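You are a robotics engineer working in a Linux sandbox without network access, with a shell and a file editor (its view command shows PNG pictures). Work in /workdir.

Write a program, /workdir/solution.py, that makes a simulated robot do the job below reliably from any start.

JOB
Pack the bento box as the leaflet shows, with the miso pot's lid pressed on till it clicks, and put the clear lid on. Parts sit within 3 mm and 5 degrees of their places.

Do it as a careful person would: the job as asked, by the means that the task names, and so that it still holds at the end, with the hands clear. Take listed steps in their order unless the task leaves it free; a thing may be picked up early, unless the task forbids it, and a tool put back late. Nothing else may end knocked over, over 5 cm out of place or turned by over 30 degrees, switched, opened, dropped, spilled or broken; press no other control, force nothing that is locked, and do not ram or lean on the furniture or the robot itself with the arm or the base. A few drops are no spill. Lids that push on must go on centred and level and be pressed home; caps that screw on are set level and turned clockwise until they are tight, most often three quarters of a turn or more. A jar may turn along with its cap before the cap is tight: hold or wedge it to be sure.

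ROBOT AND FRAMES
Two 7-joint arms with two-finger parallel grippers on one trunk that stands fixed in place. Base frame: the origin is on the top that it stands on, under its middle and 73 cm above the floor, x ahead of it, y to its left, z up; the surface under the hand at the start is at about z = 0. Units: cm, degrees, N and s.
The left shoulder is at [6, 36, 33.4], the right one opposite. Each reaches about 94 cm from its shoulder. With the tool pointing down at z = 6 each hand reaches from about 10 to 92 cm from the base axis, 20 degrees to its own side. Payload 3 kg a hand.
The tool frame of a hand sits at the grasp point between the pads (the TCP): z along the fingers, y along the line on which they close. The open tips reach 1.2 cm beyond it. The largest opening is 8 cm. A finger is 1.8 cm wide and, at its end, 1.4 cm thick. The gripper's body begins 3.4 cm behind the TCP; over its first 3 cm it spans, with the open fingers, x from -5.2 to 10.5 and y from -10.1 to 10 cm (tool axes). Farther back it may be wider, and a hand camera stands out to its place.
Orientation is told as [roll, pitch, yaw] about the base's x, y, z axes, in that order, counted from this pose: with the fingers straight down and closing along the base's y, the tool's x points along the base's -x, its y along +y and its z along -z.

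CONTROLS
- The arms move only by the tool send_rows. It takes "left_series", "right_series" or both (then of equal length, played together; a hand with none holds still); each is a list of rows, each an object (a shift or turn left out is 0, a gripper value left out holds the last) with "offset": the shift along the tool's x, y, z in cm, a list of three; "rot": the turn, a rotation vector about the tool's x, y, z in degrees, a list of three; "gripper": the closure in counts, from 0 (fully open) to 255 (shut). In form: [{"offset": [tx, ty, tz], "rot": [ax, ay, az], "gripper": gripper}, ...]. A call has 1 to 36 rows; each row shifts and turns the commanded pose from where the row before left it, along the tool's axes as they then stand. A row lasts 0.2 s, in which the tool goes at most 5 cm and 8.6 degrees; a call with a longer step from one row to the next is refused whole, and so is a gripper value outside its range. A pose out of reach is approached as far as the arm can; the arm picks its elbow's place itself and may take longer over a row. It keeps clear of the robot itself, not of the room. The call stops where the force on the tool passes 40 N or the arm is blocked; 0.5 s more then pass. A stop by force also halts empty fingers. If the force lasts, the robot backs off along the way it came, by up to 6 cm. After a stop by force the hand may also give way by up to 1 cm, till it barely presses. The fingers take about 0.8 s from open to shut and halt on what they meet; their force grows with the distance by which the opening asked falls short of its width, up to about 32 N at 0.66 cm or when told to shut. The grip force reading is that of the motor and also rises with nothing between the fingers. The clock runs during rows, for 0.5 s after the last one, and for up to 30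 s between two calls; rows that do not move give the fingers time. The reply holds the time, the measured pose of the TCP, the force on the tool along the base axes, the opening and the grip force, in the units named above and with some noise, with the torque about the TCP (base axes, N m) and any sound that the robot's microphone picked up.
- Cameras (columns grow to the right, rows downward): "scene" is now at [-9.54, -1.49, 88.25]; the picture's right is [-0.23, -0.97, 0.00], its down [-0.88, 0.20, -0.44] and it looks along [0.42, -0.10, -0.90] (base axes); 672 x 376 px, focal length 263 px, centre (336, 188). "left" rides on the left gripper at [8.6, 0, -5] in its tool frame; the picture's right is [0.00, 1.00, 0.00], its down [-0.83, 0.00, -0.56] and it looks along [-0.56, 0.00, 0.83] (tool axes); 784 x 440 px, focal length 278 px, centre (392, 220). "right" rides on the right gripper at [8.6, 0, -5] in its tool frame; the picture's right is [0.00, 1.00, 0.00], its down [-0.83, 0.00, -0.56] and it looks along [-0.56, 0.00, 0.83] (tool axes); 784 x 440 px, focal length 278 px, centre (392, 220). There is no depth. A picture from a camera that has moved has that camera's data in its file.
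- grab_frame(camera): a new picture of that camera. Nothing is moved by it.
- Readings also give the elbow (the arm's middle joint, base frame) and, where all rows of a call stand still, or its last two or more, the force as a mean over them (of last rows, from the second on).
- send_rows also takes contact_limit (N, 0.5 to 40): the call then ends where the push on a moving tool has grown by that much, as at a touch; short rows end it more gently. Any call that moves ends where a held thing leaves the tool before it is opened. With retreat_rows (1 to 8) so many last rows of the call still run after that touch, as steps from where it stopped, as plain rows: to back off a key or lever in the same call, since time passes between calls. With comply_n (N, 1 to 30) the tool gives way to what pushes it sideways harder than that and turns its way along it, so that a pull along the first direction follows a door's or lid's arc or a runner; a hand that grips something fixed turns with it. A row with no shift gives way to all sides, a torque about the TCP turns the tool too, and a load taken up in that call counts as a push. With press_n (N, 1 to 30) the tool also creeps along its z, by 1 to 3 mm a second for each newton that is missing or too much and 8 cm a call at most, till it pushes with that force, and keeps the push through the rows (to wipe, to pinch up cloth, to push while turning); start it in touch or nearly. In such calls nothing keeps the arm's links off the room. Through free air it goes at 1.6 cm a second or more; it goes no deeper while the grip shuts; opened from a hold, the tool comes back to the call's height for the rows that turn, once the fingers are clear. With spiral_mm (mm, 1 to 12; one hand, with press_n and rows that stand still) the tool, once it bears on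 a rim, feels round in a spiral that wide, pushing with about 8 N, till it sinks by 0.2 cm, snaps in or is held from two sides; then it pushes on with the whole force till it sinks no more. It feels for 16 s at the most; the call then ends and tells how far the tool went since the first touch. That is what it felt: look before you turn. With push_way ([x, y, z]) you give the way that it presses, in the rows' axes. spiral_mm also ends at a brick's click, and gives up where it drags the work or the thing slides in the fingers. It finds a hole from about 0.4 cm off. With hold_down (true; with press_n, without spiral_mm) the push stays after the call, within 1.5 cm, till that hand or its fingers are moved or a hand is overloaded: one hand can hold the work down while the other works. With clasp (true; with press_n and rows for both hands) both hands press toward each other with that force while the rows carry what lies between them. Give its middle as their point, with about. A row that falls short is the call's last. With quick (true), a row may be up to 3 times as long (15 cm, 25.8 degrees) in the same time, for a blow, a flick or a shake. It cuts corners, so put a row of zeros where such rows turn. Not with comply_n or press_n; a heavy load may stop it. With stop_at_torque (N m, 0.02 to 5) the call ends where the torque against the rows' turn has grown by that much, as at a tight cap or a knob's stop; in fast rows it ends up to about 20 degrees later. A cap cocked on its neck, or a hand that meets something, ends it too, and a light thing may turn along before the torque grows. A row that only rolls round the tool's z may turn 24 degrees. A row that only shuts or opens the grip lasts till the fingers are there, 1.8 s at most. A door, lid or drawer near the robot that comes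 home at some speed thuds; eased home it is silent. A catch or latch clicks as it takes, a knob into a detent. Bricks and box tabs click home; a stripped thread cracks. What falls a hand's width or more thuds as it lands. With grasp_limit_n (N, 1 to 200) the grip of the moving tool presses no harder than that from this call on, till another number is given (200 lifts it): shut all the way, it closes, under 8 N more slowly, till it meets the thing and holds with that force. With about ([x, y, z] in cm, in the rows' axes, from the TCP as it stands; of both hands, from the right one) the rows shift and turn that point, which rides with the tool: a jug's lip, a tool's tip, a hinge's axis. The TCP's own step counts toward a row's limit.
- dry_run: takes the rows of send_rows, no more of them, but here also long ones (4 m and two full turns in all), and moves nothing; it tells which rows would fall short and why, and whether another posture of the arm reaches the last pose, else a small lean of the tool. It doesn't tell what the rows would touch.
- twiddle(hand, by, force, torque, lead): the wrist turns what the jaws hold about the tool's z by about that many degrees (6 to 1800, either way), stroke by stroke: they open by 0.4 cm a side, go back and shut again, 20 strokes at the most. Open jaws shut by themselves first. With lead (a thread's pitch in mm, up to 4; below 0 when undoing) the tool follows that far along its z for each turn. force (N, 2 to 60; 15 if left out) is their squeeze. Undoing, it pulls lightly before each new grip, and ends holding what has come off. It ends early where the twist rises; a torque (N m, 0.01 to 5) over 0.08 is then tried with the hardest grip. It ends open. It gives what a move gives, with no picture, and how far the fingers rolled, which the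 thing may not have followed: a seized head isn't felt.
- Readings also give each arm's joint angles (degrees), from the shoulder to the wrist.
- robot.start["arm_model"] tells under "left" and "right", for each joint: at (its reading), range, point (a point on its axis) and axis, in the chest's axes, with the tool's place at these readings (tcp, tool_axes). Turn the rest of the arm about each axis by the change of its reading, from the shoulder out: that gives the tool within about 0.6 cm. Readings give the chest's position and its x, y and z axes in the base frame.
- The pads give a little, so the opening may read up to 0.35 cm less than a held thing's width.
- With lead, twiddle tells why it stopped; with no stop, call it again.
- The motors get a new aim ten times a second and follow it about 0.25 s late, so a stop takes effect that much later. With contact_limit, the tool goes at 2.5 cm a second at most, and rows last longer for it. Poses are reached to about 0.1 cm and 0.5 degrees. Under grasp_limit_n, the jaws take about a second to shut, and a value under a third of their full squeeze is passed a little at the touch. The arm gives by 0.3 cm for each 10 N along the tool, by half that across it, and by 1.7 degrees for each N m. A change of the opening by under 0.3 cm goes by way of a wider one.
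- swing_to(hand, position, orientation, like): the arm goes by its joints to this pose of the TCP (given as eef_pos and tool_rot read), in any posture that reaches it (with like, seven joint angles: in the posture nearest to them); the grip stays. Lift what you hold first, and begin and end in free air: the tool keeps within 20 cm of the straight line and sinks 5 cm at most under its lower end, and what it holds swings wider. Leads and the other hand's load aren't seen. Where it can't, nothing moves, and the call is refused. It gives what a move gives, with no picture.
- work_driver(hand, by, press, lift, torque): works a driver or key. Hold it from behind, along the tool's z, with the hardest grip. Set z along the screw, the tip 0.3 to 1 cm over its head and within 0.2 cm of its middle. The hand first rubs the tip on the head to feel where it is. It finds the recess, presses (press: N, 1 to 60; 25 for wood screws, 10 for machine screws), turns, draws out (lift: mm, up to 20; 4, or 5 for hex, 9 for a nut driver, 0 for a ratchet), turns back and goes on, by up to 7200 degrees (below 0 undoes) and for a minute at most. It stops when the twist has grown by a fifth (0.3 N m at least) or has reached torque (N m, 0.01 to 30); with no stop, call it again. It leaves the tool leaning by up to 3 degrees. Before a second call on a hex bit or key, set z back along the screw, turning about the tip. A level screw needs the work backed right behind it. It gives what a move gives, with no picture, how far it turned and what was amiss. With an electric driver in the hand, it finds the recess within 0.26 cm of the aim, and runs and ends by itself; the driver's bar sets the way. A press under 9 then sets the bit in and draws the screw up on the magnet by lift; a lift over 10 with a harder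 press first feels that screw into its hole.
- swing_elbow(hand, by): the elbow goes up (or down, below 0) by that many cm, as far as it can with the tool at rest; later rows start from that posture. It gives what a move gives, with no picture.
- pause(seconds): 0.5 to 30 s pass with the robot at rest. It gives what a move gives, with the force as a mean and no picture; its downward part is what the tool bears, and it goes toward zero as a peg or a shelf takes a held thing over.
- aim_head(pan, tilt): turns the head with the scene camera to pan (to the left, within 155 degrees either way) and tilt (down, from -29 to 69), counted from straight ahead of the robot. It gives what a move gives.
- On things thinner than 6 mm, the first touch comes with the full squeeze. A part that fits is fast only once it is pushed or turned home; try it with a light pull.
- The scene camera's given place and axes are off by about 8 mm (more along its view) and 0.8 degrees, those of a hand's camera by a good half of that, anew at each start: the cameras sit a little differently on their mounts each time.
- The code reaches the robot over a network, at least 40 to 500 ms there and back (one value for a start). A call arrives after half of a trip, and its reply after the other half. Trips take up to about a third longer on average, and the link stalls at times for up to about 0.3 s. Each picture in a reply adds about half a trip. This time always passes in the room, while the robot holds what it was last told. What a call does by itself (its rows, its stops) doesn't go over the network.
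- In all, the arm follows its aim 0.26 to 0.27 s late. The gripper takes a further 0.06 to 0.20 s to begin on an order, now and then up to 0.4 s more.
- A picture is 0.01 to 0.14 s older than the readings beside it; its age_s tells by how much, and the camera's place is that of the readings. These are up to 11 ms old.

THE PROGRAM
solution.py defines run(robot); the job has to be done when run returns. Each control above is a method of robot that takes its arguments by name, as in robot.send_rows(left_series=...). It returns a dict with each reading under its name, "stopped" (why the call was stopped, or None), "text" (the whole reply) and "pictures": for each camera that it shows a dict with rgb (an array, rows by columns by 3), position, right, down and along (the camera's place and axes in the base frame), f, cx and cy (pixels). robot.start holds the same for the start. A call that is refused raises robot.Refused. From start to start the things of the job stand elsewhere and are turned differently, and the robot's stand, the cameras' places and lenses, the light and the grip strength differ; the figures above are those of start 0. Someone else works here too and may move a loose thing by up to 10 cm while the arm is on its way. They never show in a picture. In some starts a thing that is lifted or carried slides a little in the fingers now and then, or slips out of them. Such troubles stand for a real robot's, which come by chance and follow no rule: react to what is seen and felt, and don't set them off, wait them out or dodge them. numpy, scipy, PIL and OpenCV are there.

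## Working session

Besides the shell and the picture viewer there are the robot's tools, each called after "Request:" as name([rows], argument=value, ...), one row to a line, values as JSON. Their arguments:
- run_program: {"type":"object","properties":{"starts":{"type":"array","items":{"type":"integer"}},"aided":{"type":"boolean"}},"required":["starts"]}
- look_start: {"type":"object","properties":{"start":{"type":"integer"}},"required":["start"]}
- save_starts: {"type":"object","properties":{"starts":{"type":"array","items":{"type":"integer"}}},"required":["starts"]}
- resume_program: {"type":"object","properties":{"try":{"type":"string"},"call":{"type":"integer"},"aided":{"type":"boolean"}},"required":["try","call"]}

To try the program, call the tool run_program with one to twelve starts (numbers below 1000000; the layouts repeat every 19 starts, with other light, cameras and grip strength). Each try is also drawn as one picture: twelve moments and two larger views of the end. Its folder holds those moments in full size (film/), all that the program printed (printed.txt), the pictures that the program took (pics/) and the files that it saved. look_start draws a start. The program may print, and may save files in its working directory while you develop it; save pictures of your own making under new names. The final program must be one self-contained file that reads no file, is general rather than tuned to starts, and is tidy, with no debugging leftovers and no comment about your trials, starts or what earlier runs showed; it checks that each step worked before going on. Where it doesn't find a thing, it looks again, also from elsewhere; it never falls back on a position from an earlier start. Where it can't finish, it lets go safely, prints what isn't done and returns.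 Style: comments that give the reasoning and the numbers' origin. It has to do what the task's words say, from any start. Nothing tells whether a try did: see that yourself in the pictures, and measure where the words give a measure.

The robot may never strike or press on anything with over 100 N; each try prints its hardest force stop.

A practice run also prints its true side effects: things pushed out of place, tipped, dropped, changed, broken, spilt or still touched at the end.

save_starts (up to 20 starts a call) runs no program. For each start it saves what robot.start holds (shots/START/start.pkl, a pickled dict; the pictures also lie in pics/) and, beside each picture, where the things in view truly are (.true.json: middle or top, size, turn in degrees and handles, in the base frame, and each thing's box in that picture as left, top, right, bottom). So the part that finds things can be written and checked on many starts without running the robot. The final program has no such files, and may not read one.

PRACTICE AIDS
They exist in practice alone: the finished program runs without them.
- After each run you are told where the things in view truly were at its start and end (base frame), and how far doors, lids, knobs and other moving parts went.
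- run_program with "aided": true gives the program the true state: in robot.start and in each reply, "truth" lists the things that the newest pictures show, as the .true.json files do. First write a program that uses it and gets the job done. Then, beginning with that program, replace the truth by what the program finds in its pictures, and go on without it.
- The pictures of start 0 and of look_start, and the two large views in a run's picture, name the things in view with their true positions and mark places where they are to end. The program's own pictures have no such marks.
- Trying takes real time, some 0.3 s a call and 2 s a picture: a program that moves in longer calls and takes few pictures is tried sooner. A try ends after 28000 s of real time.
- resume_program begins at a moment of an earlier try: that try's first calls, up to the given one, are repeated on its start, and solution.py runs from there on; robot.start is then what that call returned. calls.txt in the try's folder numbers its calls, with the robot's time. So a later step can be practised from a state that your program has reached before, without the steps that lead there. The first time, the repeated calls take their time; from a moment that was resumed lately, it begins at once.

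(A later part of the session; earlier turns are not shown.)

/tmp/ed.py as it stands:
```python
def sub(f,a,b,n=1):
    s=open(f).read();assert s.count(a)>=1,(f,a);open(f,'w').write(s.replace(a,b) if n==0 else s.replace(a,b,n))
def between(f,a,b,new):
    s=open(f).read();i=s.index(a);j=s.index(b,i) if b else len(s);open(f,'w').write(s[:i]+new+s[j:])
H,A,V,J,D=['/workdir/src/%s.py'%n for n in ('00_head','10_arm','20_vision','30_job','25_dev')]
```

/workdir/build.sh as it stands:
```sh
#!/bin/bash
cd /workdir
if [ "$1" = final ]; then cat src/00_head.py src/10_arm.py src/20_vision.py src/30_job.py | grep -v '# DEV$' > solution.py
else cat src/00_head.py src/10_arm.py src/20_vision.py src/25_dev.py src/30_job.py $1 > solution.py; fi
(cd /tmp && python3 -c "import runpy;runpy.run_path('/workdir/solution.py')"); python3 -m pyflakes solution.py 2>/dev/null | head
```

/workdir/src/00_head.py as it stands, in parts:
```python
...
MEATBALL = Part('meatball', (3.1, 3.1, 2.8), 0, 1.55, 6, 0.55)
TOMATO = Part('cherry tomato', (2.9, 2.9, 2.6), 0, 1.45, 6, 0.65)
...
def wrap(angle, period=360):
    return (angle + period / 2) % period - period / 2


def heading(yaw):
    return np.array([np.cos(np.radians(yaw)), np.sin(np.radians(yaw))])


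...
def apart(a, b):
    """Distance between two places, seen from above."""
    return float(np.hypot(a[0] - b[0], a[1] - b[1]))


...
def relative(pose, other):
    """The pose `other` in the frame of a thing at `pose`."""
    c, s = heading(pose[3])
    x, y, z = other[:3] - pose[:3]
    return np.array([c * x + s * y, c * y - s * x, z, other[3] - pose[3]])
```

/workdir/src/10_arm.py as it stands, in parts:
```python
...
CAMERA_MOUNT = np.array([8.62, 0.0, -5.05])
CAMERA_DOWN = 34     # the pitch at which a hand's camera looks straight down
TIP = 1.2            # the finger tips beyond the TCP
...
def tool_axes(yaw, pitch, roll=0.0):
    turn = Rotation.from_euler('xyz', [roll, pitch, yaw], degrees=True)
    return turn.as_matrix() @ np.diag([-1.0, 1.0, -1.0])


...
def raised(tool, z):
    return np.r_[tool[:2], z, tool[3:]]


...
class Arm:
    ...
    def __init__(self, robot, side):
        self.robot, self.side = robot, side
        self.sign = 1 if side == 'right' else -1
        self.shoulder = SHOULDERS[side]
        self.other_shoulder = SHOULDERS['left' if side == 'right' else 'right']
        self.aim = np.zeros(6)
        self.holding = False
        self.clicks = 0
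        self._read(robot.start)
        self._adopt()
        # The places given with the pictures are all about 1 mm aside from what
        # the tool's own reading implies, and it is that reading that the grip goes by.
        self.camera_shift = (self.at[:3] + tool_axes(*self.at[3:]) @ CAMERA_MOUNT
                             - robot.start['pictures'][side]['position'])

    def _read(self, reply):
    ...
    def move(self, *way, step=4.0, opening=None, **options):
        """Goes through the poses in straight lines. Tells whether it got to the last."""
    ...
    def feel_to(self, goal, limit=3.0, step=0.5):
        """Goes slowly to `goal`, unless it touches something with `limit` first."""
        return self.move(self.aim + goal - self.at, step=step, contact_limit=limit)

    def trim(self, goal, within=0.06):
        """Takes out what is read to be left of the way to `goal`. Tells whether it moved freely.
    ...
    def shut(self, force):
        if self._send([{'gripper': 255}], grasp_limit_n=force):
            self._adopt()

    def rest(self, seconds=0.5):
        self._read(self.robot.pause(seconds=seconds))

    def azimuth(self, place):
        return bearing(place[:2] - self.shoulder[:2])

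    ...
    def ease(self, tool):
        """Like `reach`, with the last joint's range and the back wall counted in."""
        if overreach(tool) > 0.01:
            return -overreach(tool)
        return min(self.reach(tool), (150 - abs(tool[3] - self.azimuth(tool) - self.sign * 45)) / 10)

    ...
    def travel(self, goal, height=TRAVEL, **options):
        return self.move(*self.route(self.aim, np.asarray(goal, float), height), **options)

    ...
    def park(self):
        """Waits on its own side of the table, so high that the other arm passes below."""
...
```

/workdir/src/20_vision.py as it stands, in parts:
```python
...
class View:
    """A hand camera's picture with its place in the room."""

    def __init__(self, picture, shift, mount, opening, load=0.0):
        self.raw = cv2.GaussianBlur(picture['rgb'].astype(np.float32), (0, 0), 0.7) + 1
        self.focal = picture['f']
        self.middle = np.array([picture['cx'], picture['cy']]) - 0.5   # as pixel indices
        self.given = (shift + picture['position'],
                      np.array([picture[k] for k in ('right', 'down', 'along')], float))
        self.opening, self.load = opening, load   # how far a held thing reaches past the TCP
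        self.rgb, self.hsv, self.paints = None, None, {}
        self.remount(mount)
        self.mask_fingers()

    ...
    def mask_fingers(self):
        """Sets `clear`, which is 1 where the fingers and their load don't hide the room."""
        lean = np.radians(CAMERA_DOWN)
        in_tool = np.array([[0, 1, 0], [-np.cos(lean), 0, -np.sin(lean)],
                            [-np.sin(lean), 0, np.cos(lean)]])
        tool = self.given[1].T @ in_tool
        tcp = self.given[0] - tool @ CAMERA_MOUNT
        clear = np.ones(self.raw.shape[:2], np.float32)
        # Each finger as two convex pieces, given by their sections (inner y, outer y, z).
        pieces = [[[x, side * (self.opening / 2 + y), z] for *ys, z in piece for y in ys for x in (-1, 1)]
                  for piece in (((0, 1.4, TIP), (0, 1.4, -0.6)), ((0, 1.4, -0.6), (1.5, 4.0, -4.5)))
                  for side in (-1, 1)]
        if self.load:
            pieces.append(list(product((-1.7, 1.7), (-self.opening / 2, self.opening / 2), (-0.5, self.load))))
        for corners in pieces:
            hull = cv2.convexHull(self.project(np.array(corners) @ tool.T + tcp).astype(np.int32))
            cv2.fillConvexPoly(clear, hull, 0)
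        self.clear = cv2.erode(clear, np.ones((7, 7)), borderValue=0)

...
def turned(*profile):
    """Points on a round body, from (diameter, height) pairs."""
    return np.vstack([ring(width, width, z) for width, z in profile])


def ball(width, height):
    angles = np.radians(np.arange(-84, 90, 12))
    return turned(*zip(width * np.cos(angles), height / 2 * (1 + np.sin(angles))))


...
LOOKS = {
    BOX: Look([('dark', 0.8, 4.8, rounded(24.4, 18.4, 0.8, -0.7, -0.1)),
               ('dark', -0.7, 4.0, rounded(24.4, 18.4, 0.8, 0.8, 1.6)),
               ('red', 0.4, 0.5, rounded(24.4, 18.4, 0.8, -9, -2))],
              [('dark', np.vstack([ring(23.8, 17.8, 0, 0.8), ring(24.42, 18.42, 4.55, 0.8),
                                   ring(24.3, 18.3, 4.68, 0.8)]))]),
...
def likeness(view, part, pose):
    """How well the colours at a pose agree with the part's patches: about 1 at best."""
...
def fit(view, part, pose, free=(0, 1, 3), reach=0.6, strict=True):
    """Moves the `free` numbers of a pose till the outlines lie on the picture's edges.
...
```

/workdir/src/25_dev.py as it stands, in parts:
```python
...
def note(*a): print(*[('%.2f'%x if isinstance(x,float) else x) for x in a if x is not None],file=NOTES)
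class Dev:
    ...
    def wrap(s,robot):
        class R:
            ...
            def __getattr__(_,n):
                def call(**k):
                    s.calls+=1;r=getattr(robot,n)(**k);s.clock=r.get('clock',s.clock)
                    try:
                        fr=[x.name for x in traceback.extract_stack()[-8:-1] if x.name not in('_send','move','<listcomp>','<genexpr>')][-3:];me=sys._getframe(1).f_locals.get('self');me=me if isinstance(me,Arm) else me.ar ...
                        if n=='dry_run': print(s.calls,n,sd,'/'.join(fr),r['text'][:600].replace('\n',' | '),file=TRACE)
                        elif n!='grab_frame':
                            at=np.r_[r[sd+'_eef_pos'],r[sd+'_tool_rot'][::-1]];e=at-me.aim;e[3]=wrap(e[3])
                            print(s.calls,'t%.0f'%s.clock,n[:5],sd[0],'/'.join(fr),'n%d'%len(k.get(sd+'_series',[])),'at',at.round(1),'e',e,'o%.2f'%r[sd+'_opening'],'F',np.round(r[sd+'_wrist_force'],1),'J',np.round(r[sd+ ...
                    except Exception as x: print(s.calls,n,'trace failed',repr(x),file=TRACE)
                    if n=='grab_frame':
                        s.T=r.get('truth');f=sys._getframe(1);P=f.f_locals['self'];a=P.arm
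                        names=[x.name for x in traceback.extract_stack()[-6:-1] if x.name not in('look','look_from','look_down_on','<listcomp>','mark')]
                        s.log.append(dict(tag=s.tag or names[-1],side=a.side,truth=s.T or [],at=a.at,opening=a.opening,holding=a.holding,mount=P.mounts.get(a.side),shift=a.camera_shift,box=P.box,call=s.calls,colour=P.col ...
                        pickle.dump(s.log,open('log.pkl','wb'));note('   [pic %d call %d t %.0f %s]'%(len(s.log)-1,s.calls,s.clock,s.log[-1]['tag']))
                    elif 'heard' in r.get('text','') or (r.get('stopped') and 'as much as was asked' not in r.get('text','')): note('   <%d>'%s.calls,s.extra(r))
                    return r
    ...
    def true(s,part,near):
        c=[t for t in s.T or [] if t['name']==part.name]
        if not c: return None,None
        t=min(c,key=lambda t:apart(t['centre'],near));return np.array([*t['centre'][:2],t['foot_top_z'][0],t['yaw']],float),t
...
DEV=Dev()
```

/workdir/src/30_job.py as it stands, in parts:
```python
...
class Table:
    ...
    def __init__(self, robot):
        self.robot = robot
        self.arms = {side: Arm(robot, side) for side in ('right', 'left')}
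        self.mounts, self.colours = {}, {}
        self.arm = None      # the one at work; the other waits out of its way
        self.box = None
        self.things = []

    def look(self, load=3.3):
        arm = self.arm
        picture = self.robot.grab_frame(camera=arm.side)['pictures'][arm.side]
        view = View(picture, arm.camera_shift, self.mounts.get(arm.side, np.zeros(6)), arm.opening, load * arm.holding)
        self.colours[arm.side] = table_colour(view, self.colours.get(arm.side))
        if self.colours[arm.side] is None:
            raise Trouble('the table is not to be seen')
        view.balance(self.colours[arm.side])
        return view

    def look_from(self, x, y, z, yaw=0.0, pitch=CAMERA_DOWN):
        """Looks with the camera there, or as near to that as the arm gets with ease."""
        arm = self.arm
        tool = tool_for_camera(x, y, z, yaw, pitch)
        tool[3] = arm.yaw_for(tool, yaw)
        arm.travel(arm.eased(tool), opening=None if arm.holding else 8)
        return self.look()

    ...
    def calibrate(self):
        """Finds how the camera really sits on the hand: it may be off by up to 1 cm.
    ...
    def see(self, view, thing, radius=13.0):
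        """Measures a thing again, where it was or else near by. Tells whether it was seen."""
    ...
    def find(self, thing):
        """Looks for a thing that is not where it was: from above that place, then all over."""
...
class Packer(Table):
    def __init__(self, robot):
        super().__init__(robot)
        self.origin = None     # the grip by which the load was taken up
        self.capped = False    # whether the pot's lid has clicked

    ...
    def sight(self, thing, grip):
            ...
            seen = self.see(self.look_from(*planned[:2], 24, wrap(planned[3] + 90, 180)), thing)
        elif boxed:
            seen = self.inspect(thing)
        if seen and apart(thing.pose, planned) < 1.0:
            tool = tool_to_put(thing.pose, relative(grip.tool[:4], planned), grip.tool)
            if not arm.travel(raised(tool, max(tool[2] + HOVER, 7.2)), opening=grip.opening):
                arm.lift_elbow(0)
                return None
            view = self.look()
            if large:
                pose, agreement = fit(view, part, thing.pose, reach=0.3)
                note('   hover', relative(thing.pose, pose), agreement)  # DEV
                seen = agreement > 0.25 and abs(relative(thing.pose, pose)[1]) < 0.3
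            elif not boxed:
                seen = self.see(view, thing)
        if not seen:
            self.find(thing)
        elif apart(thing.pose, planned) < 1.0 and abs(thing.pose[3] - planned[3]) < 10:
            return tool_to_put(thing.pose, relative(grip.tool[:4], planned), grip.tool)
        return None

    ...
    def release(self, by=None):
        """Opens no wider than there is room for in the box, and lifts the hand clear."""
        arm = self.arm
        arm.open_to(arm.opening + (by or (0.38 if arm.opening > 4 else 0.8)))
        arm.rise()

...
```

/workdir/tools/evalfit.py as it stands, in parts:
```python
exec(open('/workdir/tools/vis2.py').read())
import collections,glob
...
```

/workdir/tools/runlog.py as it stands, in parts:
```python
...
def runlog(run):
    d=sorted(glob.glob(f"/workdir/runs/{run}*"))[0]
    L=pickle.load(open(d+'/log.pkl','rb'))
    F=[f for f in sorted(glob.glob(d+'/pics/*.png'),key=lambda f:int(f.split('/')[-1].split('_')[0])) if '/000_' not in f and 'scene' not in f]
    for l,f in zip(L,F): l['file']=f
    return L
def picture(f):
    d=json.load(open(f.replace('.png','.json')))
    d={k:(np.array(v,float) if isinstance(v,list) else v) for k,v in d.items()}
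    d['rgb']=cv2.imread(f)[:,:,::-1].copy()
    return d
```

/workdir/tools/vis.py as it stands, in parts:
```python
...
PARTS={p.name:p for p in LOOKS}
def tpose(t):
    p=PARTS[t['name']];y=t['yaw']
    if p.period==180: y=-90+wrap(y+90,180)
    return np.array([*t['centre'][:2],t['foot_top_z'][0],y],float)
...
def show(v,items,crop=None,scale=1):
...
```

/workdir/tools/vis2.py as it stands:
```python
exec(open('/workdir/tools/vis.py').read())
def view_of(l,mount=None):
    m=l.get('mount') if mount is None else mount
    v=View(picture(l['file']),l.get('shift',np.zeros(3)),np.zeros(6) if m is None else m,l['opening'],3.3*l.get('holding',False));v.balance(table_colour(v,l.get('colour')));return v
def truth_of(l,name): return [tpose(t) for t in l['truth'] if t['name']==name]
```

```bash
cd /workdir; cp -r src /tmp/src_before_025; cat > /tmp/e1.py <<'E'
exec(open('/tmp/ed.py').read())
sub(A,'''        # The places given with the pictures are all about 1 mm aside from what
        # the tool's own reading implies, and it is that reading that the grip goes by.
        self.camera_shift = (self.at[:3] + tool_axes(*self.at[3:]) @ CAMERA_MOUNT
                             - robot.start['pictures'][side]['position'])
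''','')
sub(A,'''    def azimuth(self, place):''','''    def picture(self):
        reply = self.robot.grab_frame(camera=self.side)
        self._read(reply)
        return reply['pictures'][self.side]

    def azimuth(self, place):''')
sub(A,'CAMERA_DOWN = 34     #','CAMERA_DOWN = 34.2   #')
between(V,'    def __init__(self, picture, shift, mount','        self.opening, self.load','''    def __init__(self, picture, tcp, mount, opening, load=0.0):
        self.raw = cv2.GaussianBlur(picture['rgb'].astype(np.float32), (0, 0), 0.7) + 1
        self.focal = picture['f']
        self.middle = np.array([picture['cx'], picture['cy']]) - 0.5   # as pixel indices
        axes = np.array([picture[k] for k in ('right', 'down', 'along')], float)
        c, s = heading(CAMERA_DOWN)
        self.tcp, self.tool = tcp, axes.T @ [[0, 1, 0], [-c, 0, -s], [-s, 0, c]]
        # The place given with a picture is about 1 mm aside from what the tool's
        # own reading implies, and it is that reading that the grip goes by.
        self.given = tcp + self.tool @ CAMERA_MOUNT, axes
''')
between(V,'        lean = np.radians(CAMERA_DOWN)','        clear = np.ones','')
sub(V,'@ tool.T + tcp)','@ self.tool.T + self.tcp)')
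between(J,"        picture = self.robot.grab_frame","        self.colours[arm.side] = table",'''        picture = arm.picture()
        view = View(picture, arm.at[:3], self.mounts.get(arm.side, np.zeros(6)), arm.opening, load * arm.holding)
''')
sub(D,"f=sys._getframe(1);P=f.f_locals['self'];a=P.arm","f=sys._getframe(2);P=f.f_locals['self'];a=P.arm;a._read(r)")
sub(D,"[-6:-1] if x.name not in('look',","[-7:-1] if x.name not in('picture','look',")
sub(D,"shift=a.camera_shift,","")
s=open('/workdir/tools/vis2.py').read().replace("l.get('shift',np.zeros(3))","l['at'][:3]");open('/workdir/tools/vis2.py','w').write(s)
E
python3 /tmp/e1.py; cat > /tmp/c21.py <<'E'
exec(open('/workdir/tools/vis2.py').read())
import glob,os
for d in sorted(glob.glob('/workdir/runs/024_*')):
    L=runlog(os.path.basename(d))
    for side in ('right','left'):
        S=[l for l in L if l['side']==side and l['tag']=='calibrate'][:5]
        if not S: continue
        m,b,q=calibrate([view_of(l,np.zeros(6)) for l in S],S[0]['box'])
        print(os.path.basename(d),side,m,b,truth_of(S[0],'bento box'),'%.2f'%q)
E
python3 /tmp/c21.py
```

```text
024_start10 right [ 0.02 -0.37  0.5   0.04  0.01  0.23] [ 28.97   5.68   0.   -82.38] [array([ 29. ,   5.7,   0. , -82. ])] 0.82
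024_start10 left [ 0.47 -0.07  0.55 -0.03  0.16  0.38] [ 29.3    5.87   0.   -82.42] [array([ 29.3,   5.9,   0. , -82. ])] 0.75
024_start11 right [-0.22 -0.31 -0.46 -0.23 -0.38 -0.23] [ 27.21  -4.44   0.   -97.92] [array([ 27.2,  -4.5,   0. , -98. ])] 0.89
024_start11 left [ 0.21 -0.18  0.07  0.33  0.1  -0.3 ] [ 27.45  -4.36   0.   -97.72] [array([ 27.4,  -4.4,   0. , -98. ])] 0.87
024_start12 right [-0.16 -1.11  0.4  -0.13 -0.8  -0.1 ] [ 30.23  -5.     0.   -85.58] [array([ 30.2,  -5. ,   0. , -86. ])] 0.82
024_start13 right [-0.29 -0.31  0.36 -0.37 -0.25 -0.16] [ 25.68  -3.97   0.   -82.42] [array([ 25.7,  -4. ,   0. , -82. ])] 0.88
024_start13 left [ 0.06 -0.61 -0.92 -0.29 -0.12 -0.16] [ 26.32  -3.87   0.   -81.93] [array([ 26.3,  -3.8,   0. , -82. ])] 0.92
024_start14 right [-0.16 -0.09 -0.31 -0.01  0.07  0.39] [ 25.6   -3.5    0.   -82.87] [array([ 25.6,  -3.5,   0. , -83. ])] 0.89
024_start14 left [ 0.1  -0.06  0.15 -0.66 -0.6   0.08] [ 26.04  -3.23   0.   -82.03] [array([ 26. ,  -3.2,   0. , -82. ])] 0.92
024_start16 right [-0.16 -0.1  -0.48 -0.16 -0.15 -0.31] [ 30.03  -3.32   0.   -85.33] [array([ 30. ,  -3.3,   0. , -85. ])] 0.77
024_start16 left [ 0.06 -0.3   0.29  0.05  0.12  0.08] [ 30.08  -3.25   0.   -85.17] [array([ 30.1,  -3.2,   0. , -85. ])] 0.84
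024_start18 right [ 0.05 -0.01  0.01 -0.37 -0.68 -0.28] [ 28.18  -4.75   0.   -86.41] [array([ 28.2,  -4.7,   0. , -86. ])] 0.72
024_start18 left [ 0.21 -0.28 -1.06  0.07 -0.1   0.27] [ 28.17  -4.38   0.   -86.2 ] [array([ 28.2,  -4.4,   0. , -86. ])] 0.74
024_start7 right [-0.13  0.03  0.4  -0.04  0.11 -0.07] [ 29.09  -3.8    0.   -94.37] [array([ 29.1,  -3.8,   0. , -94. ])] 0.76
024_start7 left [ 0.41  0.1  -0.69  0.05  0.21 -0.05] [ 29.01  -3.7    0.   -94.49] [array([ 29. ,  -3.7,   0. , -94. ])] 0.77
```

```bash
cd /workdir; cat > /tmp/e2.py <<'E'
exec(open('/tmp/ed.py').read())
between(J,"            view = self.look()\n            if large:","        if not seen:\n            self.find(thing)",'''            view = self.look()
            if not boxed and (large or not self.see(view, thing)):
                # A look too slanting to measure by may still show the outline where it was.
                pose, agreement = fit(view, part, thing.pose, reach=0.3)
                note('   hover', relative(thing.pose, pose), agreement)  # DEV
                aside = abs(relative(thing.pose, pose)[1]) if large else apart(thing.pose, pose)
                seen = agreement > (0.25 if large else 0.5) and aside < 0.35
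''')
E
python3 /tmp/e2.py; sed -n '/def sight/,/def take/p' src/30_job.py
cat > /tmp/c22.py <<'E'
exec(open('/workdir/tools/vis2.py').read())
L=runlog('024_start12')
for l in L:
    if l['tag']=='sight' and l['at'][4]<-20:
        v=view_of(l);p=[q for n,q in l['things'] if n=='cherry tomato'][0]
        pose,a=fit(v,TOMATO,p,reach=0.3);print(pose-p,a,likeness(v,TOMATO,pose), [fit(v,TOMATO,p+[dx,dy,0,0],reach=0.3)[1].__round__(2) for dx,dy in ((3,0),(0,3),(-3,0),(0,-3),(1.2,0),(0,1.2))])
E
python3 /tmp/c22.py
```

```text
    def sight(self, thing, grip):
        """Brings the hand over a thing. Gives the grip's pose, or None if the thing has moved."""
        arm, part, planned = self.arm, thing.part, thing.pose.copy()
        # A long thing, or one in the box, shows well only from above; the close
        # look then just has to tell that nothing has moved since.
        large, boxed = part.size[0] > 10, covers(BOX, self.box, planned)
        seen = True
        if part in DIVIDERS:
            view = self.look_from(planned[0] - 3.5, planned[1], 24, wrap(planned[3] + 90, 180), 14)
            pose = between_ends(view, part, thing.pose) if self.see(view, thing) else None
            seen = pose is not None
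            if seen:
                thing.pose = pose
                note('   ends', DEV.error(part, pose))  # DEV
        elif large:
            seen = self.see(self.look_from(*planned[:2], 24, wrap(planned[3] + 90, 180)), thing)
        elif boxed:
            seen = self.inspect(thing)
        if seen and apart(thing.pose, planned) < 1.0:
            tool = tool_to_put(thing.pose, relative(grip.tool[:4], planned), grip.tool)
            if not arm.travel(raised(tool, max(tool[2] + HOVER, 7.2)), opening=grip.opening):
                arm.lift_elbow(0)
                return None
            view = self.look()
            if not boxed and (large or not self.see(view, thing)):
                # A look too slanting to measure by may still show the outline where it was.
                pose, agreement = fit(view, part, thing.pose, reach=0.3)
                note('   hover', relative(thing.pose, pose), agreement)  # DEV
                aside = abs(relative(thing.pose, pose)[1]) if large else apart(thing.pose, pose)
                seen = agreement > (0.25 if large else 0.5) and aside < 0.35
        if not seen:
            self.find(thing)
        elif apart(thing.pose, planned) < 1.0 and abs(thing.pose[3] - planned[3]) < 10:
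            return tool_to_put(thing.pose, relative(grip.tool[:4], planned), grip.tool)
        return None

    def take(self, thing, grip):
[ 0.04  0.01  0.   34.5 ] 0.43478260869565216 0.8639803 [0.0, 0.0, 0.0, 0.0, 0.17, 0.0]
[ 0.13 -0.02  0.   25.05] 0.4225352112676056 0.866981 [0.0, 0.0, 0.0, 0.0, 0.17, 0.0]
[-0.03  0.11  0.    1.09] 0.37142857142857144 0.88312584 [0.0, 0.0, 0.0, 0.0, 0.15, 0.12]
[ 0.16 -0.03  0.   34.68] 0.4084507042253521 0.8670186 [0.0, 0.0, 0.0, 0.0, 0.18, 0.0]
[ 0.11  0.02  0.   24.55] 0.4142857142857143 0.8891522 [0.0, 0.0, 0.0, 0.0, 0.2, 0.16]
[ 0.15  0.    0.   46.51] 0.38028169014084506 0.8838371 [0.0, 0.0, 0.0, 0.0, 0.18, 0.0]
[0.07 0.01 0.   0.75] 0.38571428571428573 0.86821544 [0.0, 0.0, 0.0, 0.0, 0.15, 0.0]
[ 0.03  0.05  0.   -2.5 ] 0.44285714285714284 0.8870212 [0.0, 0.0, 0.0, 0.0, 0.14, 0.17]
```

```bash
cd /workdir; cat > /tmp/c22.py <<'E'
exec(open('/workdir/tools/vis2.py').read())
L=runlog('024_start12');ims=[]
for l in L:
    if l['tag']=='sight' and l['at'][4]<-20 and len(ims)<1:
        v=view_of(l);p=truth_of(l,'cherry tomato')[0]
        ims.append(show(v,[(TOMATO,p)],(p,200),6))
for run,name in (('024_start10','meatball'),('024_start12','meatball'),('024_start13','cherry tomato')):
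  for l in runlog(run):
    if l['tag']=='sight' and truth_of(l,name) and apart(truth_of(l,name)[0],l['at'])<1.5:
        v=view_of(l);p=truth_of(l,name)[0]
        ims.append(show(v,[(PARTS[name],p)],(p,200),6));break
cv2.imwrite('view/c22.png',np.hstack(ims))
E
python3 /tmp/c22.py
```

```text
(no output)
```

View /workdir/view/c22.png

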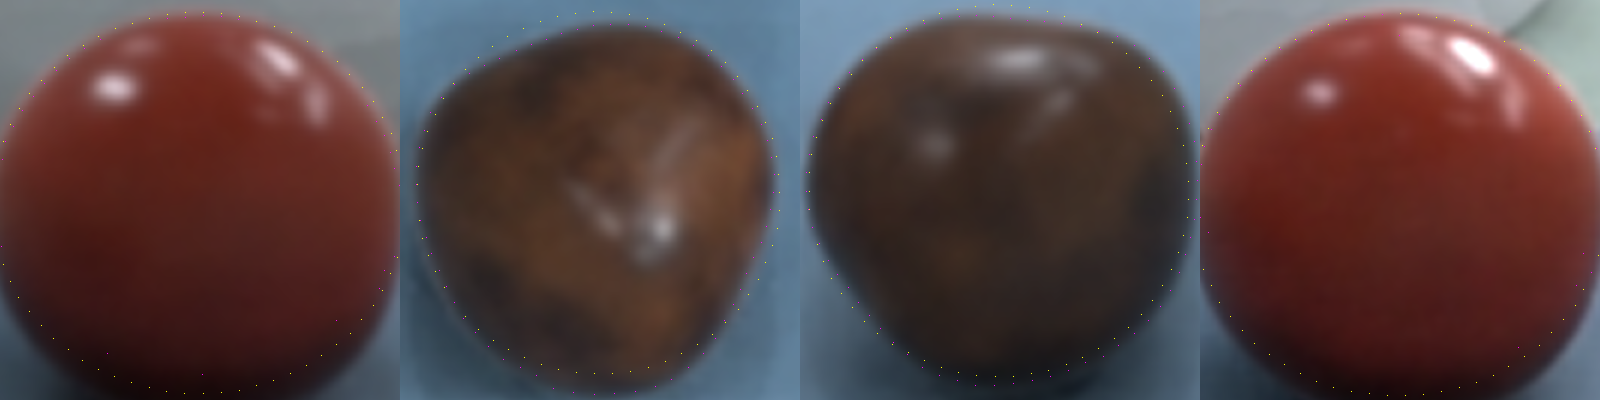

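```bash
cd /workdir; cat > /tmp/c23.py <<'E'
exec(open('/workdir/tools/vis2.py').read())
import glob,os
def cut(width,height):
    a=np.radians(np.arange(-84,90,12));z=height-width/2+width/2*np.sin(a)
    return turned(*[(w,h) for w,h in zip(width*np.cos(a),z) if h>0])
models={'cherry tomato':{'old':ball(2.82,2.55),'cut':cut(2.82,2.55),'cut2':cut(2.86,2.58)},'meatball':{'old':ball(3.0,2.75),'cut':cut(3.0,2.75),'cut2':cut(3.0,2.7)}}
R={}
for d in sorted(glob.glob('/workdir/runs/024_*')):
    for l in runlog(os.path.basename(d)):
        if l['tag'] not in('sight','inspect'): continue
        v=None
        for name in models:
            T=[t for t in l['truth'] if t['name']==name and t['tilt']<3]
            if not T: continue
            p=tpose(T[0]);cam=l['at'][:3]+tool_axes(*l['at'][3:])@CAMERA_MOUNT
            kind='hover' if l['tag']=='sight' and apart(p,l['at'])<1.5 else 'above' if l['tag']=='inspect' and apart(p,cam)<1.5 else None
            if not kind: continue
            v=v or view_of(l);part=PARTS[name]
            for k,b in models[name].items():
                LOOKS[part].bodies[0]=(LOOKS[part].bodies[0][0],b)
                pose,a=fit(v,part,p,(0,1));e=relative(l['at'][:4],pose)-relative(l['at'][:4],p)
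                R.setdefault((name,kind+('lean' if l['at'][4]<-20 else ''),k),[]).append([*e[:2],a])
for k in sorted(R): r=np.array(R[k]);print(k,len(r),r.mean(0),r.std(0))
E
python3 /tmp/c23.py
```

```text
('cherry tomato', 'above', 'cut') 27 [-0.    0.    0.99] [0.04 0.05 0.01]
('cherry tomato', 'above', 'cut2') 27 [0.   0.   0.99] [0.04 0.05 0.01]
('cherry tomato', 'above', 'old') 27 [-0.  0.  1.] [0.04 0.05 0.01]
('cherry tomato', 'hover', 'cut') 9 [0.08 0.   0.85] [0.13 0.04 0.17]
('cherry tomato', 'hover', 'cut2') 9 [ 0.06 -0.    0.8 ] [0.16 0.04 0.19]
('cherry tomato', 'hover', 'old') 9 [-0.02  0.01  0.88] [0.06 0.04 0.12]
('cherry tomato', 'hoverlean', 'cut') 12 [ 0.07 -0.01  0.4 ] [0.2  0.03 0.03]
('cherry tomato', 'hoverlean', 'cut2') 12 [ 0.05 -0.01  0.37] [0.33 0.03 0.05]
('cherry tomato', 'hoverlean', 'old') 12 [ 0.02 -0.01  0.46] [0.12 0.03 0.08]
('meatball', 'above', 'cut') 14 [-0.02  0.01  0.91] [0.06 0.07 0.1 ]
('meatball', 'above', 'cut2') 14 [-0.02  0.01  0.92] [0.06 0.07 0.11]
('meatball', 'above', 'old') 14 [-0.02  0.01  0.92] [0.07 0.06 0.1 ]
('meatball', 'hover', 'cut') 8 [ 0.03 -0.02  1.  ] [0.06 0.05 0.  ]
('meatball', 'hover', 'cut2') 8 [ 0.06 -0.02  1.  ] [0.06 0.05 0.  ]
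('meatball', 'hover', 'old') 8 [-0.06 -0.02  1.  ] [0.06 0.05 0.  ]
```

```bash
cd /workdir; python3 - <<'E'
exec(open('/tmp/ed.py').read())
sub(J,"agreement > (0.25 if large else 0.5) and aside","agreement > 0.25 and aside")
E
cat > /tmp/exp.py <<'E'

def run(robot):
    robot=DEV.wrap(robot);P=Packer(robot)
    T=robot.start['truth']
    b=[t for t in T if t['name']=='bento box'][0];P.box=np.array([*b['centre'][:2],0,b['yaw']],float)
    arm=P.arms['left'];P.arms['right'].park();P.arm=arm
    P.look_from(31,25,34)
    V=[('E',1.0,4,0.0,None),('D',1.15,4,0.15,None),('C',1.3,4,0.3,None),('B',1.55,6,0.55,1.5),('A',1.55,6,0.55,None)]
    for part in (MEATBALL,TOMATO):
        p,t=DEV.true(part,(25,30));foot=p[2]
        things=[(x['name'],np.array(x['centre'])) for x in DEV.T if x['name']!=part.name and x['size'][0]<10]
        def room(y): return min(min(apart(c,p[:2]+s*2.6*heading(y+90)) for s in(1,-1)) for _,c in things)
        yaw=max((y for y in range(-180,1,15) if arm.ease(np.r_[p[:2],3,y,0,0])>0 and arm.ease(np.r_[p[:2],9,y,0,0])>0),key=room,default=None)
        if yaw is None: print(part.name,'out of reach');continue
        for rep in range(2 if part is MEATBALL else 1):
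          for name,bite,force,drop,soft in V[:5 if part is MEATBALL else 3]:
            if part is TOMATO: bite-=0.2
            p,t0=DEV.true(part,p)
            tool=np.r_[p[:2],foot+part.size[2]-bite+TIP,yaw,0,0]
            arm.travel(raised(tool,7.2),opening=4.4);arm.feel_to(raised(tool,tool[2]+1.5));arm.feel_to(tool);arm.trim(tool,0.1)
            arm.shut(force);arm.holding=True;o=arm.opening;at=arm.at.copy()
            arm.move(raised(arm.aim,9),step=0.5)
            arm.move(arm.aim+[8,0,0,30,0,0],arm.aim+[8,-8,0,0,0,0],arm.aim,step=1.5);arm.rest(3)
            P.look();q,t1=DEV.true(part,p);sl=t1['centre'][2]-t0['centre'][2]-(arm.at[2]-at[2]);o1=arm.opening
            low=raised(at,at[2]+drop)
            arm.feel_to(raised(low,low[2]+0.4));arm.feel_to(low,step=.25);arm.trim(low);end=arm.at.copy()
            if soft: arm.shut(soft)
            P.release();P.look();q,t2=DEV.true(part,p)
            print('%s %s o %.2f>%.2f slide %.2f drop %.2f tilt %d>%d>%d shift %.2f'%(part.name[:4],name,o,o1,sl,end[2]-at[2]+sl,t0['tilt'],t1['tilt'],t2['tilt'],apart(q,p)))
            if apart(q,p)>3: return
E
./build.sh /tmp/exp.py
```

```text
(no output)
```

Request:
run_program(starts=[12,13,14], aided=true)

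```text
start 12: the program crashed; ended at 6 s after 4 calls; force stops 0; side effects: none; picture: runs/026_start12/film.png
truly, at the start (base frame, cm): bento box middle [30.2, -5.0, 2.4], turned -86.0 degrees; long divider middle [50.0, -37.1, 2.9], turned -87.0 degrees; short divider middle [46.4, -37.3, 2.9], turned -87.0 degrees; rice roll middle [32.2, 27.5, 2.3], turned -94.0 degrees; rice roll middle [31.7, 21.0, 2.3], turned -94.0 degrees; rice roll middle [31.3, 14.5, 2.3], turned -94.0 degrees; omelette slice middle [23.6, 21.5, 2.0], turned -94.0 degrees; omelette slice middle [23.1, 15.0, 2.0], turned -94.0 degrees; sushi roll middle [16.3, 22.0, 2.1], turned -94.0 degrees; sushi roll middle [15.9, 15.5, 2.1], turned -94.0 degrees; cherry tomato middle [16.7, 28.7, 2.1], turned -94.0 degrees; meatball middle [24.0, 28.2, 2.2], turned -94.0 degrees; green side cup middle [41.8, 12.9, 1.0], turned -118.0 degrees; orange side cup middle [45.2, -0.6, 1.0], turned -76.0 degrees; miso pot middle [44.1, -9.8, 1.3], turned -66.0 degrees; bento lid middle [28.5, -36.5, 1.7], turned -73.0 degrees
truly, at the end (base frame, cm): bento box middle [30.2, -5.0, 2.4], turned -86.0 degrees; long divider middle [50.0, -37.1, 2.9], turned -87.0 degrees; short divider middle [46.4, -37.3, 2.9], turned -87.0 degrees; rice roll middle [32.2, 27.5, 2.3], turned -94.0 degrees; rice roll middle [31.7, 21.0, 2.3], turned -94.0 degrees; rice roll middle [31.3, 14.5, 2.3], turned -94.0 degrees; omelette slice middle [23.6, 21.5, 2.0], turned -94.0 degrees; omelette slice middle [23.1, 15.0, 2.0], turned -94.0 degrees; sushi roll middle [16.3, 22.0, 2.1], turned -94.0 degrees; sushi roll middle [15.9, 15.5, 2.1], turned -94.0 degrees; cherry tomato middle [16.7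, 28.7, 2.1], turned -94.0 degrees; meatball middle [24.0, 28.2, 2.2], turned -94.0 degrees; green side cup middle [41.8, 12.9, 1.0], turned -118.0 degrees; orange side cup middle [45.2, -0.6, 1.0], turned -76.0 degrees; miso pot middle [44.1, -9.8, 1.3], turned -66.0 degrees; bento lid middle [28.5, -36.5, 1.7], turned -73.0 degrees
Traceback (most recent call last):
  File "solution.py", line 1806, in run
    P.look_from(31,25,34)
    ~~~~~~~~~~~^^^^^^^^^^
  File "solution.py", line 988, in look_from
    return self.look()
           ~~~~~~~~~^^
  File "solution.py", line 974, in look
    picture = arm.picture()
  File "solution.py", line 284, in picture
    reply = self.robot.grab_frame(camera=self.side)
  File "solution.py", line 868, in call
    s.T=r.get('truth');f=sys._getframe(2);P=f.f_locals['self'];a=P.arm;a._read(r)
                                                                       ~~~~~~~^^^
  File "solution.py", line 192, in _read
    roll, pitch, yaw = reading('tool_rot')
                       ~~~~~~~^^^^^^^^^^^^
  File "solution.py", line 191, in reading
    return reply[f'{self.side}_{name}']
           ~~~~~^^^^^^^^^^^^^^^^^^^^^^^
KeyError: 'left_tool_rot'

start 13: the program crashed; ended at 7 s after 4 calls; force stops 0; side effects: none; picture: runs/026_start13/film.png
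truly, at the start (base frame, cm): bento box middle [25.7, -4.0, 2.4], turned -82.0 degrees; long divider middle [49.1, -33.5, 2.9], turned -90.0 degrees; short divider middle [45.5, -33.5, 2.9], turned -90.0 degrees; rice roll middle [34.1, 32.0, 2.3], turned -99.0 degrees; rice roll middle [33.1, 25.5, 2.3], turned -99.0 degrees; rice roll middle [32.0, 19.1, 2.3], turned -99.0 degrees; omelette slice middle [25.0, 26.8, 2.0], turned -99.0 degrees; omelette slice middle [23.9, 20.4, 2.0], turned -99.0 degrees; sushi roll middle [17.8, 28.0, 2.1], turned -99.0 degrees; sushi roll middle [16.7, 21.5, 2.1], turned -99.0 degrees; cherry tomato middle [18.8, 34.6, 2.1], turned -99.0 degrees; meatball middle [26.0, 33.4, 2.2], turned -99.0 degrees; green side cup middle [46.0, 11.9, 1.0], turned -84.0 degrees; orange side cup middle [48.6, -0.6, 1.0], turned -90.0 degrees; miso pot middle [41.9, -7.7, 1.3], turned -74.0 degrees; bento lid middle [27.1, -35.5, 1.7], turned -120.0 degrees
truly, at the end (base frame, cm): bento box middle [25.7, -4.0, 2.4], turned -82.0 degrees; long divider middle [49.1, -33.5, 2.9], turned -90.0 degrees; short divider middle [45.5, -33.5, 2.9], turned -90.0 degrees; rice roll middle [34.1, 32.0, 2.3], turned -99.0 degrees; rice roll middle [33.1, 25.5, 2.3], turned -99.0 degrees; rice roll middle [32.0, 19.1, 2.3], turned -99.0 degrees; omelette slice middle [25.0, 26.8, 2.0], turned -99.0 degrees; omelette slice middle [23.9, 20.4, 2.0], turned -99.0 degrees; sushi roll middle [17.8, 28.0, 2.1], turned -99.0 degrees; sushi roll middle [16.7, 21.5, 2.1], turned -99.0 degrees; cherry tomato middle [18.8, 34.6, 2.1], turned -99.0 degrees; meatball middle [26.0, 33.4, 2.2], turned -99.0 degrees; green side cup middle [46.0, 11.9, 1.0], turned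 -84.0 degrees; orange side cup middle [48.6, -0.6, 1.0], turned -90.0 degrees; miso pot middle [41.9, -7.7, 1.3], turned -74.0 degrees; bento lid middle [27.1, -35.5, 1.7], turned -120.0 degrees
Traceback (most recent call last):
  File "solution.py", line 1806, in run
    P.look_from(31,25,34)
    ~~~~~~~~~~~^^^^^^^^^^
  File "solution.py", line 988, in look_from
    return self.look()
           ~~~~~~~~~^^
  File "solution.py", line 974, in look
    picture = arm.picture()
  File "solution.py", line 284, in picture
    reply = self.robot.grab_frame(camera=self.side)
  File "solution.py", line 868, in call
    s.T=r.get('truth');f=sys._getframe(2);P=f.f_locals['self'];a=P.arm;a._read(r)
                                                                       ~~~~~~~^^^
  File "solution.py", line 192, in _read
    roll, pitch, yaw = reading('tool_rot')
                       ~~~~~~~^^^^^^^^^^^^
  File "solution.py", line 191, in reading
    return reply[f'{self.side}_{name}']
           ~~~~~^^^^^^^^^^^^^^^^^^^^^^^
KeyError: 'left_tool_rot'

start 14: the program crashed; ended at 6 s after 4 calls; force stops 0; side effects: none; picture: runs/026_start14/film.png
truly, at the start (base frame, cm): bento box middle [25.6, -3.5, 2.4], turned -83.0 degrees; long divider middle [48.9, -34.9, 2.9], turned -91.0 degrees; short divider middle [45.3, -34.9, 2.9], turned -91.0 degrees; rice roll middle [35.3, 32.6, 2.3], turned -95.0 degrees; rice roll middle [34.8, 26.1, 2.3], turned -95.0 degrees; rice roll middle [34.2, 19.6, 2.3], turned -95.0 degrees; omelette slice middle [26.6, 26.8, 2.0], turned -95.0 degrees; omelette slice middle [26.0, 20.3, 2.0], turned -95.0 degrees; sushi roll middle [19.3, 27.5, 2.1], turned -95.0 degrees; sushi roll middle [18.8, 21.0, 2.1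], turned -95.0 degrees; cherry tomato middle [19.9, 34.1, 2.1], turned -95.0 degrees; meatball middle [27.2, 33.5, 2.2], turned -95.0 degrees; green side cup middle [47.2, 7.0, 1.0], turned -108.0 degrees; orange side cup middle [45.4, -3.5, 1.0], turned -57.0 degrees; miso pot middle [40.6, -10.5, 1.3], turned -101.0 degrees; bento lid middle [26.8, -37.4, 1.7], turned -115.0 degrees
truly, at the end (base frame, cm): bento box middle [25.6, -3.5, 2.4], turned -83.0 degrees; long divider middle [48.9, -34.9, 2.9], turned -91.0 degrees; short divider middle [45.3, -34.9, 2.9], turned -91.0 degrees; rice roll middle [35.3, 32.6, 2.3], turned -95.0 degrees; rice roll middle [34.8, 26.1, 2.3], turned -95.0 degrees; rice roll middle [34.2, 19.6, 2.3], turned -95.0 degrees; omelette slice middle [26.6, 26.8, 2.0], turned -95.0 degrees; omelette slice middle [26.0, 20.3, 2.0], turned -95.0 degrees; sushi roll middle [19.3, 27.5, 2.1], turned -95.0 degrees; sushi roll middle [18.8, 21.0, 2.1], turned -95.0 degrees; cherry tomato middle [19.9, 34.1, 2.1], turned -95.0 degrees; meatball middle [27.2, 33.5, 2.2], turned -95.0 degrees; green side cup middle [47.2, 7.0, 1.0], turned -108.0 degrees; orange side cup middle [45.4, -3.5, 1.0], turned -57.0 degrees; miso pot middle [40.6, -10.5, 1.3], turned -101.0 degrees; bento lid middle [26.8, -37.4, 1.7], turned -115.0 degrees
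Traceback (most recent call last):
  File "solution.py", line 1806, in run
    P.look_from(31,25,34)
    ~~~~~~~~~~~^^^^^^^^^^
  File "solution.py", line 988, in look_from
    return self.look()
           ~~~~~~~~~^^
  File "solution.py", line 974, in look
    picture = arm.picture()
  File "solution.py", line 284, in picture
    reply = self.robot.grab_frame(camera=self.side)
  File "solution.py", line 868, in call
    s.T=r.get('truth');f=sys._getframe(2);P=f.f_locals['self'];a=P.arm;a._read(r)
                                                                       ~~~~~~~^^^
  File "solution.py", line 192, in _read
    roll, pitch, yaw = reading('tool_rot')
                       ~~~~~~~^^^^^^^^^^^^
  File "solution.py", line 191, in reading
    return reply[f'{self.side}_{name}']
           ~~~~~^^^^^^^^^^^^^^^^^^^^^^^
KeyError: 'left_tool_rot'
```

```bash
cd /workdir; python3 - <<'E'
exec(open('/tmp/ed.py').read())
between(A,"    def picture(self):","    def azimuth(self","")
sub(J,"picture = arm.picture()","picture = self.robot.grab_frame(camera=arm.side)['pictures'][arm.side]")
sub(D,"f=sys._getframe(2);P=f.f_locals['self'];a=P.arm;a._read(r)","f=sys._getframe(1);P=f.f_locals['self'];a=P.arm")
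sub(D,"[-7:-1] if x.name not in('picture','look',","[-6:-1] if x.name not in('look',")
E
./build.sh /tmp/exp.py
```

```text
(no output)
```

Request:
run_program(starts=[12,14], aided=true)

```text
start 12: the program ran to its end; ended at 6 s after 4 calls; force stops 0; side effects: none; picture: runs/027_start12/film.png
truly, at the start (base frame, cm): bento box middle [30.2, -5.0, 2.4], turned -86.0 degrees; long divider middle [50.0, -37.1, 2.9], turned -87.0 degrees; short divider middle [46.4, -37.3, 2.9], turned -87.0 degrees; rice roll middle [32.2, 27.5, 2.3], turned -94.0 degrees; rice roll middle [31.7, 21.0, 2.3], turned -94.0 degrees; rice roll middle [31.3, 14.5, 2.3], turned -94.0 degrees; omelette slice middle [23.6, 21.5, 2.0], turned -94.0 degrees; omelette slice middle [23.1, 15.0, 2.0], turned -94.0 degrees; sushi roll middle [16.3, 22.0, 2.1], turned -94.0 degrees; sushi roll middle [15.9, 15.5, 2.1], turned -94.0 degrees; cherry tomato middle [16.7, 28.7, 2.1], turned -94.0 degrees; meatball middle [24.0, 28.2, 2.2], turned -94.0 degrees; green side cup middle [41.8, 12.9, 1.0], turned -118.0 degrees; orange side cup middle [45.2, -0.6, 1.0], turned -76.0 degrees; miso pot middle [44.1, -9.8, 1.3], turned -66.0 degrees; bento lid middle [28.5, -36.5, 1.7], turned -73.0 degrees
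truly, at the end (base frame, cm): bento box middle [30.2, -5.0, 2.4], turned -86.0 degrees; long divider middle [50.0, -37.1, 2.9], turned -87.0 degrees; short divider middle [46.4, -37.3, 2.9], turned -87.0 degrees; rice roll middle [32.2, 27.5, 2.3], turned -94.0 degrees; rice roll middle [31.7, 21.0, 2.3], turned -94.0 degrees; rice roll middle [31.3, 14.5, 2.3], turned -94.0 degrees; omelette slice middle [23.6, 21.5, 2.0], turned -94.0 degrees; omelette slice middle [23.1, 15.0, 2.0], turned -94.0 degrees; sushi roll middle [16.3, 22.0, 2.1], turned -94.0 degrees; sushi roll middle [15.9, 15.5, 2.1], turned -94.0 degrees; cherry tomato middle [16.7, 28.7, 2.1], turned -94.0 degrees; meatball middle [24.0, 28.2, 2.2], turned -94.0 degrees; green side cup middle [41.8, 12.9, 1.0], turned -118.0 degrees; orange side cup middle [45.2, -0.6, 1.0], turned -76.0 degrees; miso pot middle [44.1, -9.8, 1.3], turned -66.0 degrees; bento lid middle [28.5, -36.5, 1.7], turned -73.0 degrees
meatball out of reach
cherry tomato out of reach

start 14: the program ran to its end; ended at 6 s after 4 calls; force stops 0; side effects: none; picture: runs/027_start14/film.png
truly, at the start (base frame, cm): bento box middle [25.6, -3.5, 2.4], turned -83.0 degrees; long divider middle [48.9, -34.9, 2.9], turned -91.0 degrees; short divider middle [45.3, -34.9, 2.9], turned -91.0 degrees; rice roll middle [35.3, 32.6, 2.3], turned -95.0 degrees; rice roll middle [34.8, 26.1, 2.3], turned -95.0 degrees; rice roll middle [34.2, 19.6, 2.3], turned -95.0 degrees; omelette slice middle [26.6, 26.8, 2.0], turned -95.0 degrees; omelette slice middle [26.0, 20.3, 2.0], turned -95.0 degrees; sushi roll middle [19.3, 27.5, 2.1], turned -95.0 degrees; sushi roll middle [18.8, 21.0, 2.1],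 turned -95.0 degrees; cherry tomato middle [19.9, 34.1, 2.1], turned -95.0 degrees; meatball middle [27.2, 33.5, 2.2], turned -95.0 degrees; green side cup middle [47.2, 7.0, 1.0], turned -108.0 degrees; orange side cup middle [45.4, -3.5, 1.0], turned -57.0 degrees; miso pot middle [40.6, -10.5, 1.3], turned -101.0 degrees; bento lid middle [26.8, -37.4, 1.7], turned -115.0 degrees
truly, at the end (base frame, cm): bento box middle [25.6, -3.5, 2.4], turned -83.0 degrees; long divider middle [48.9, -34.9, 2.9], turned -91.0 degrees; short divider middle [45.3, -34.9, 2.9], turned -91.0 degrees; rice roll middle [35.3, 32.6, 2.3], turned -95.0 degrees; rice roll middle [34.8, 26.1, 2.3], turned -95.0 degrees; rice roll middle [34.2, 19.6, 2.3], turned -95.0 degrees; omelette slice middle [26.6, 26.8, 2.0], turned -95.0 degrees; omelette slice middle [26.0, 20.3, 2.0], turned -95.0 degrees; sushi roll middle [19.3, 27.5, 2.1], turned -95.0 degrees; sushi roll middle [18.8, 21.0, 2.1], turned -95.0 degrees; cherry tomato middle [19.9, 34.1, 2.1], turned -95.0 degrees; meatball middle [27.2, 33.5, 2.2], turned -95.0 degrees; green side cup middle [47.2, 7.0, 1.0], turned -108.0 degrees; orange side cup middle [45.4, -3.5, 1.0], turned -57.0 degrees; miso pot middle [40.6, -10.5, 1.3], turned -101.0 degrees; bento lid middle [26.8, -37.4, 1.7], turned -115.0 degrees
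meatball out of reach
cherry tomato out of reach
```

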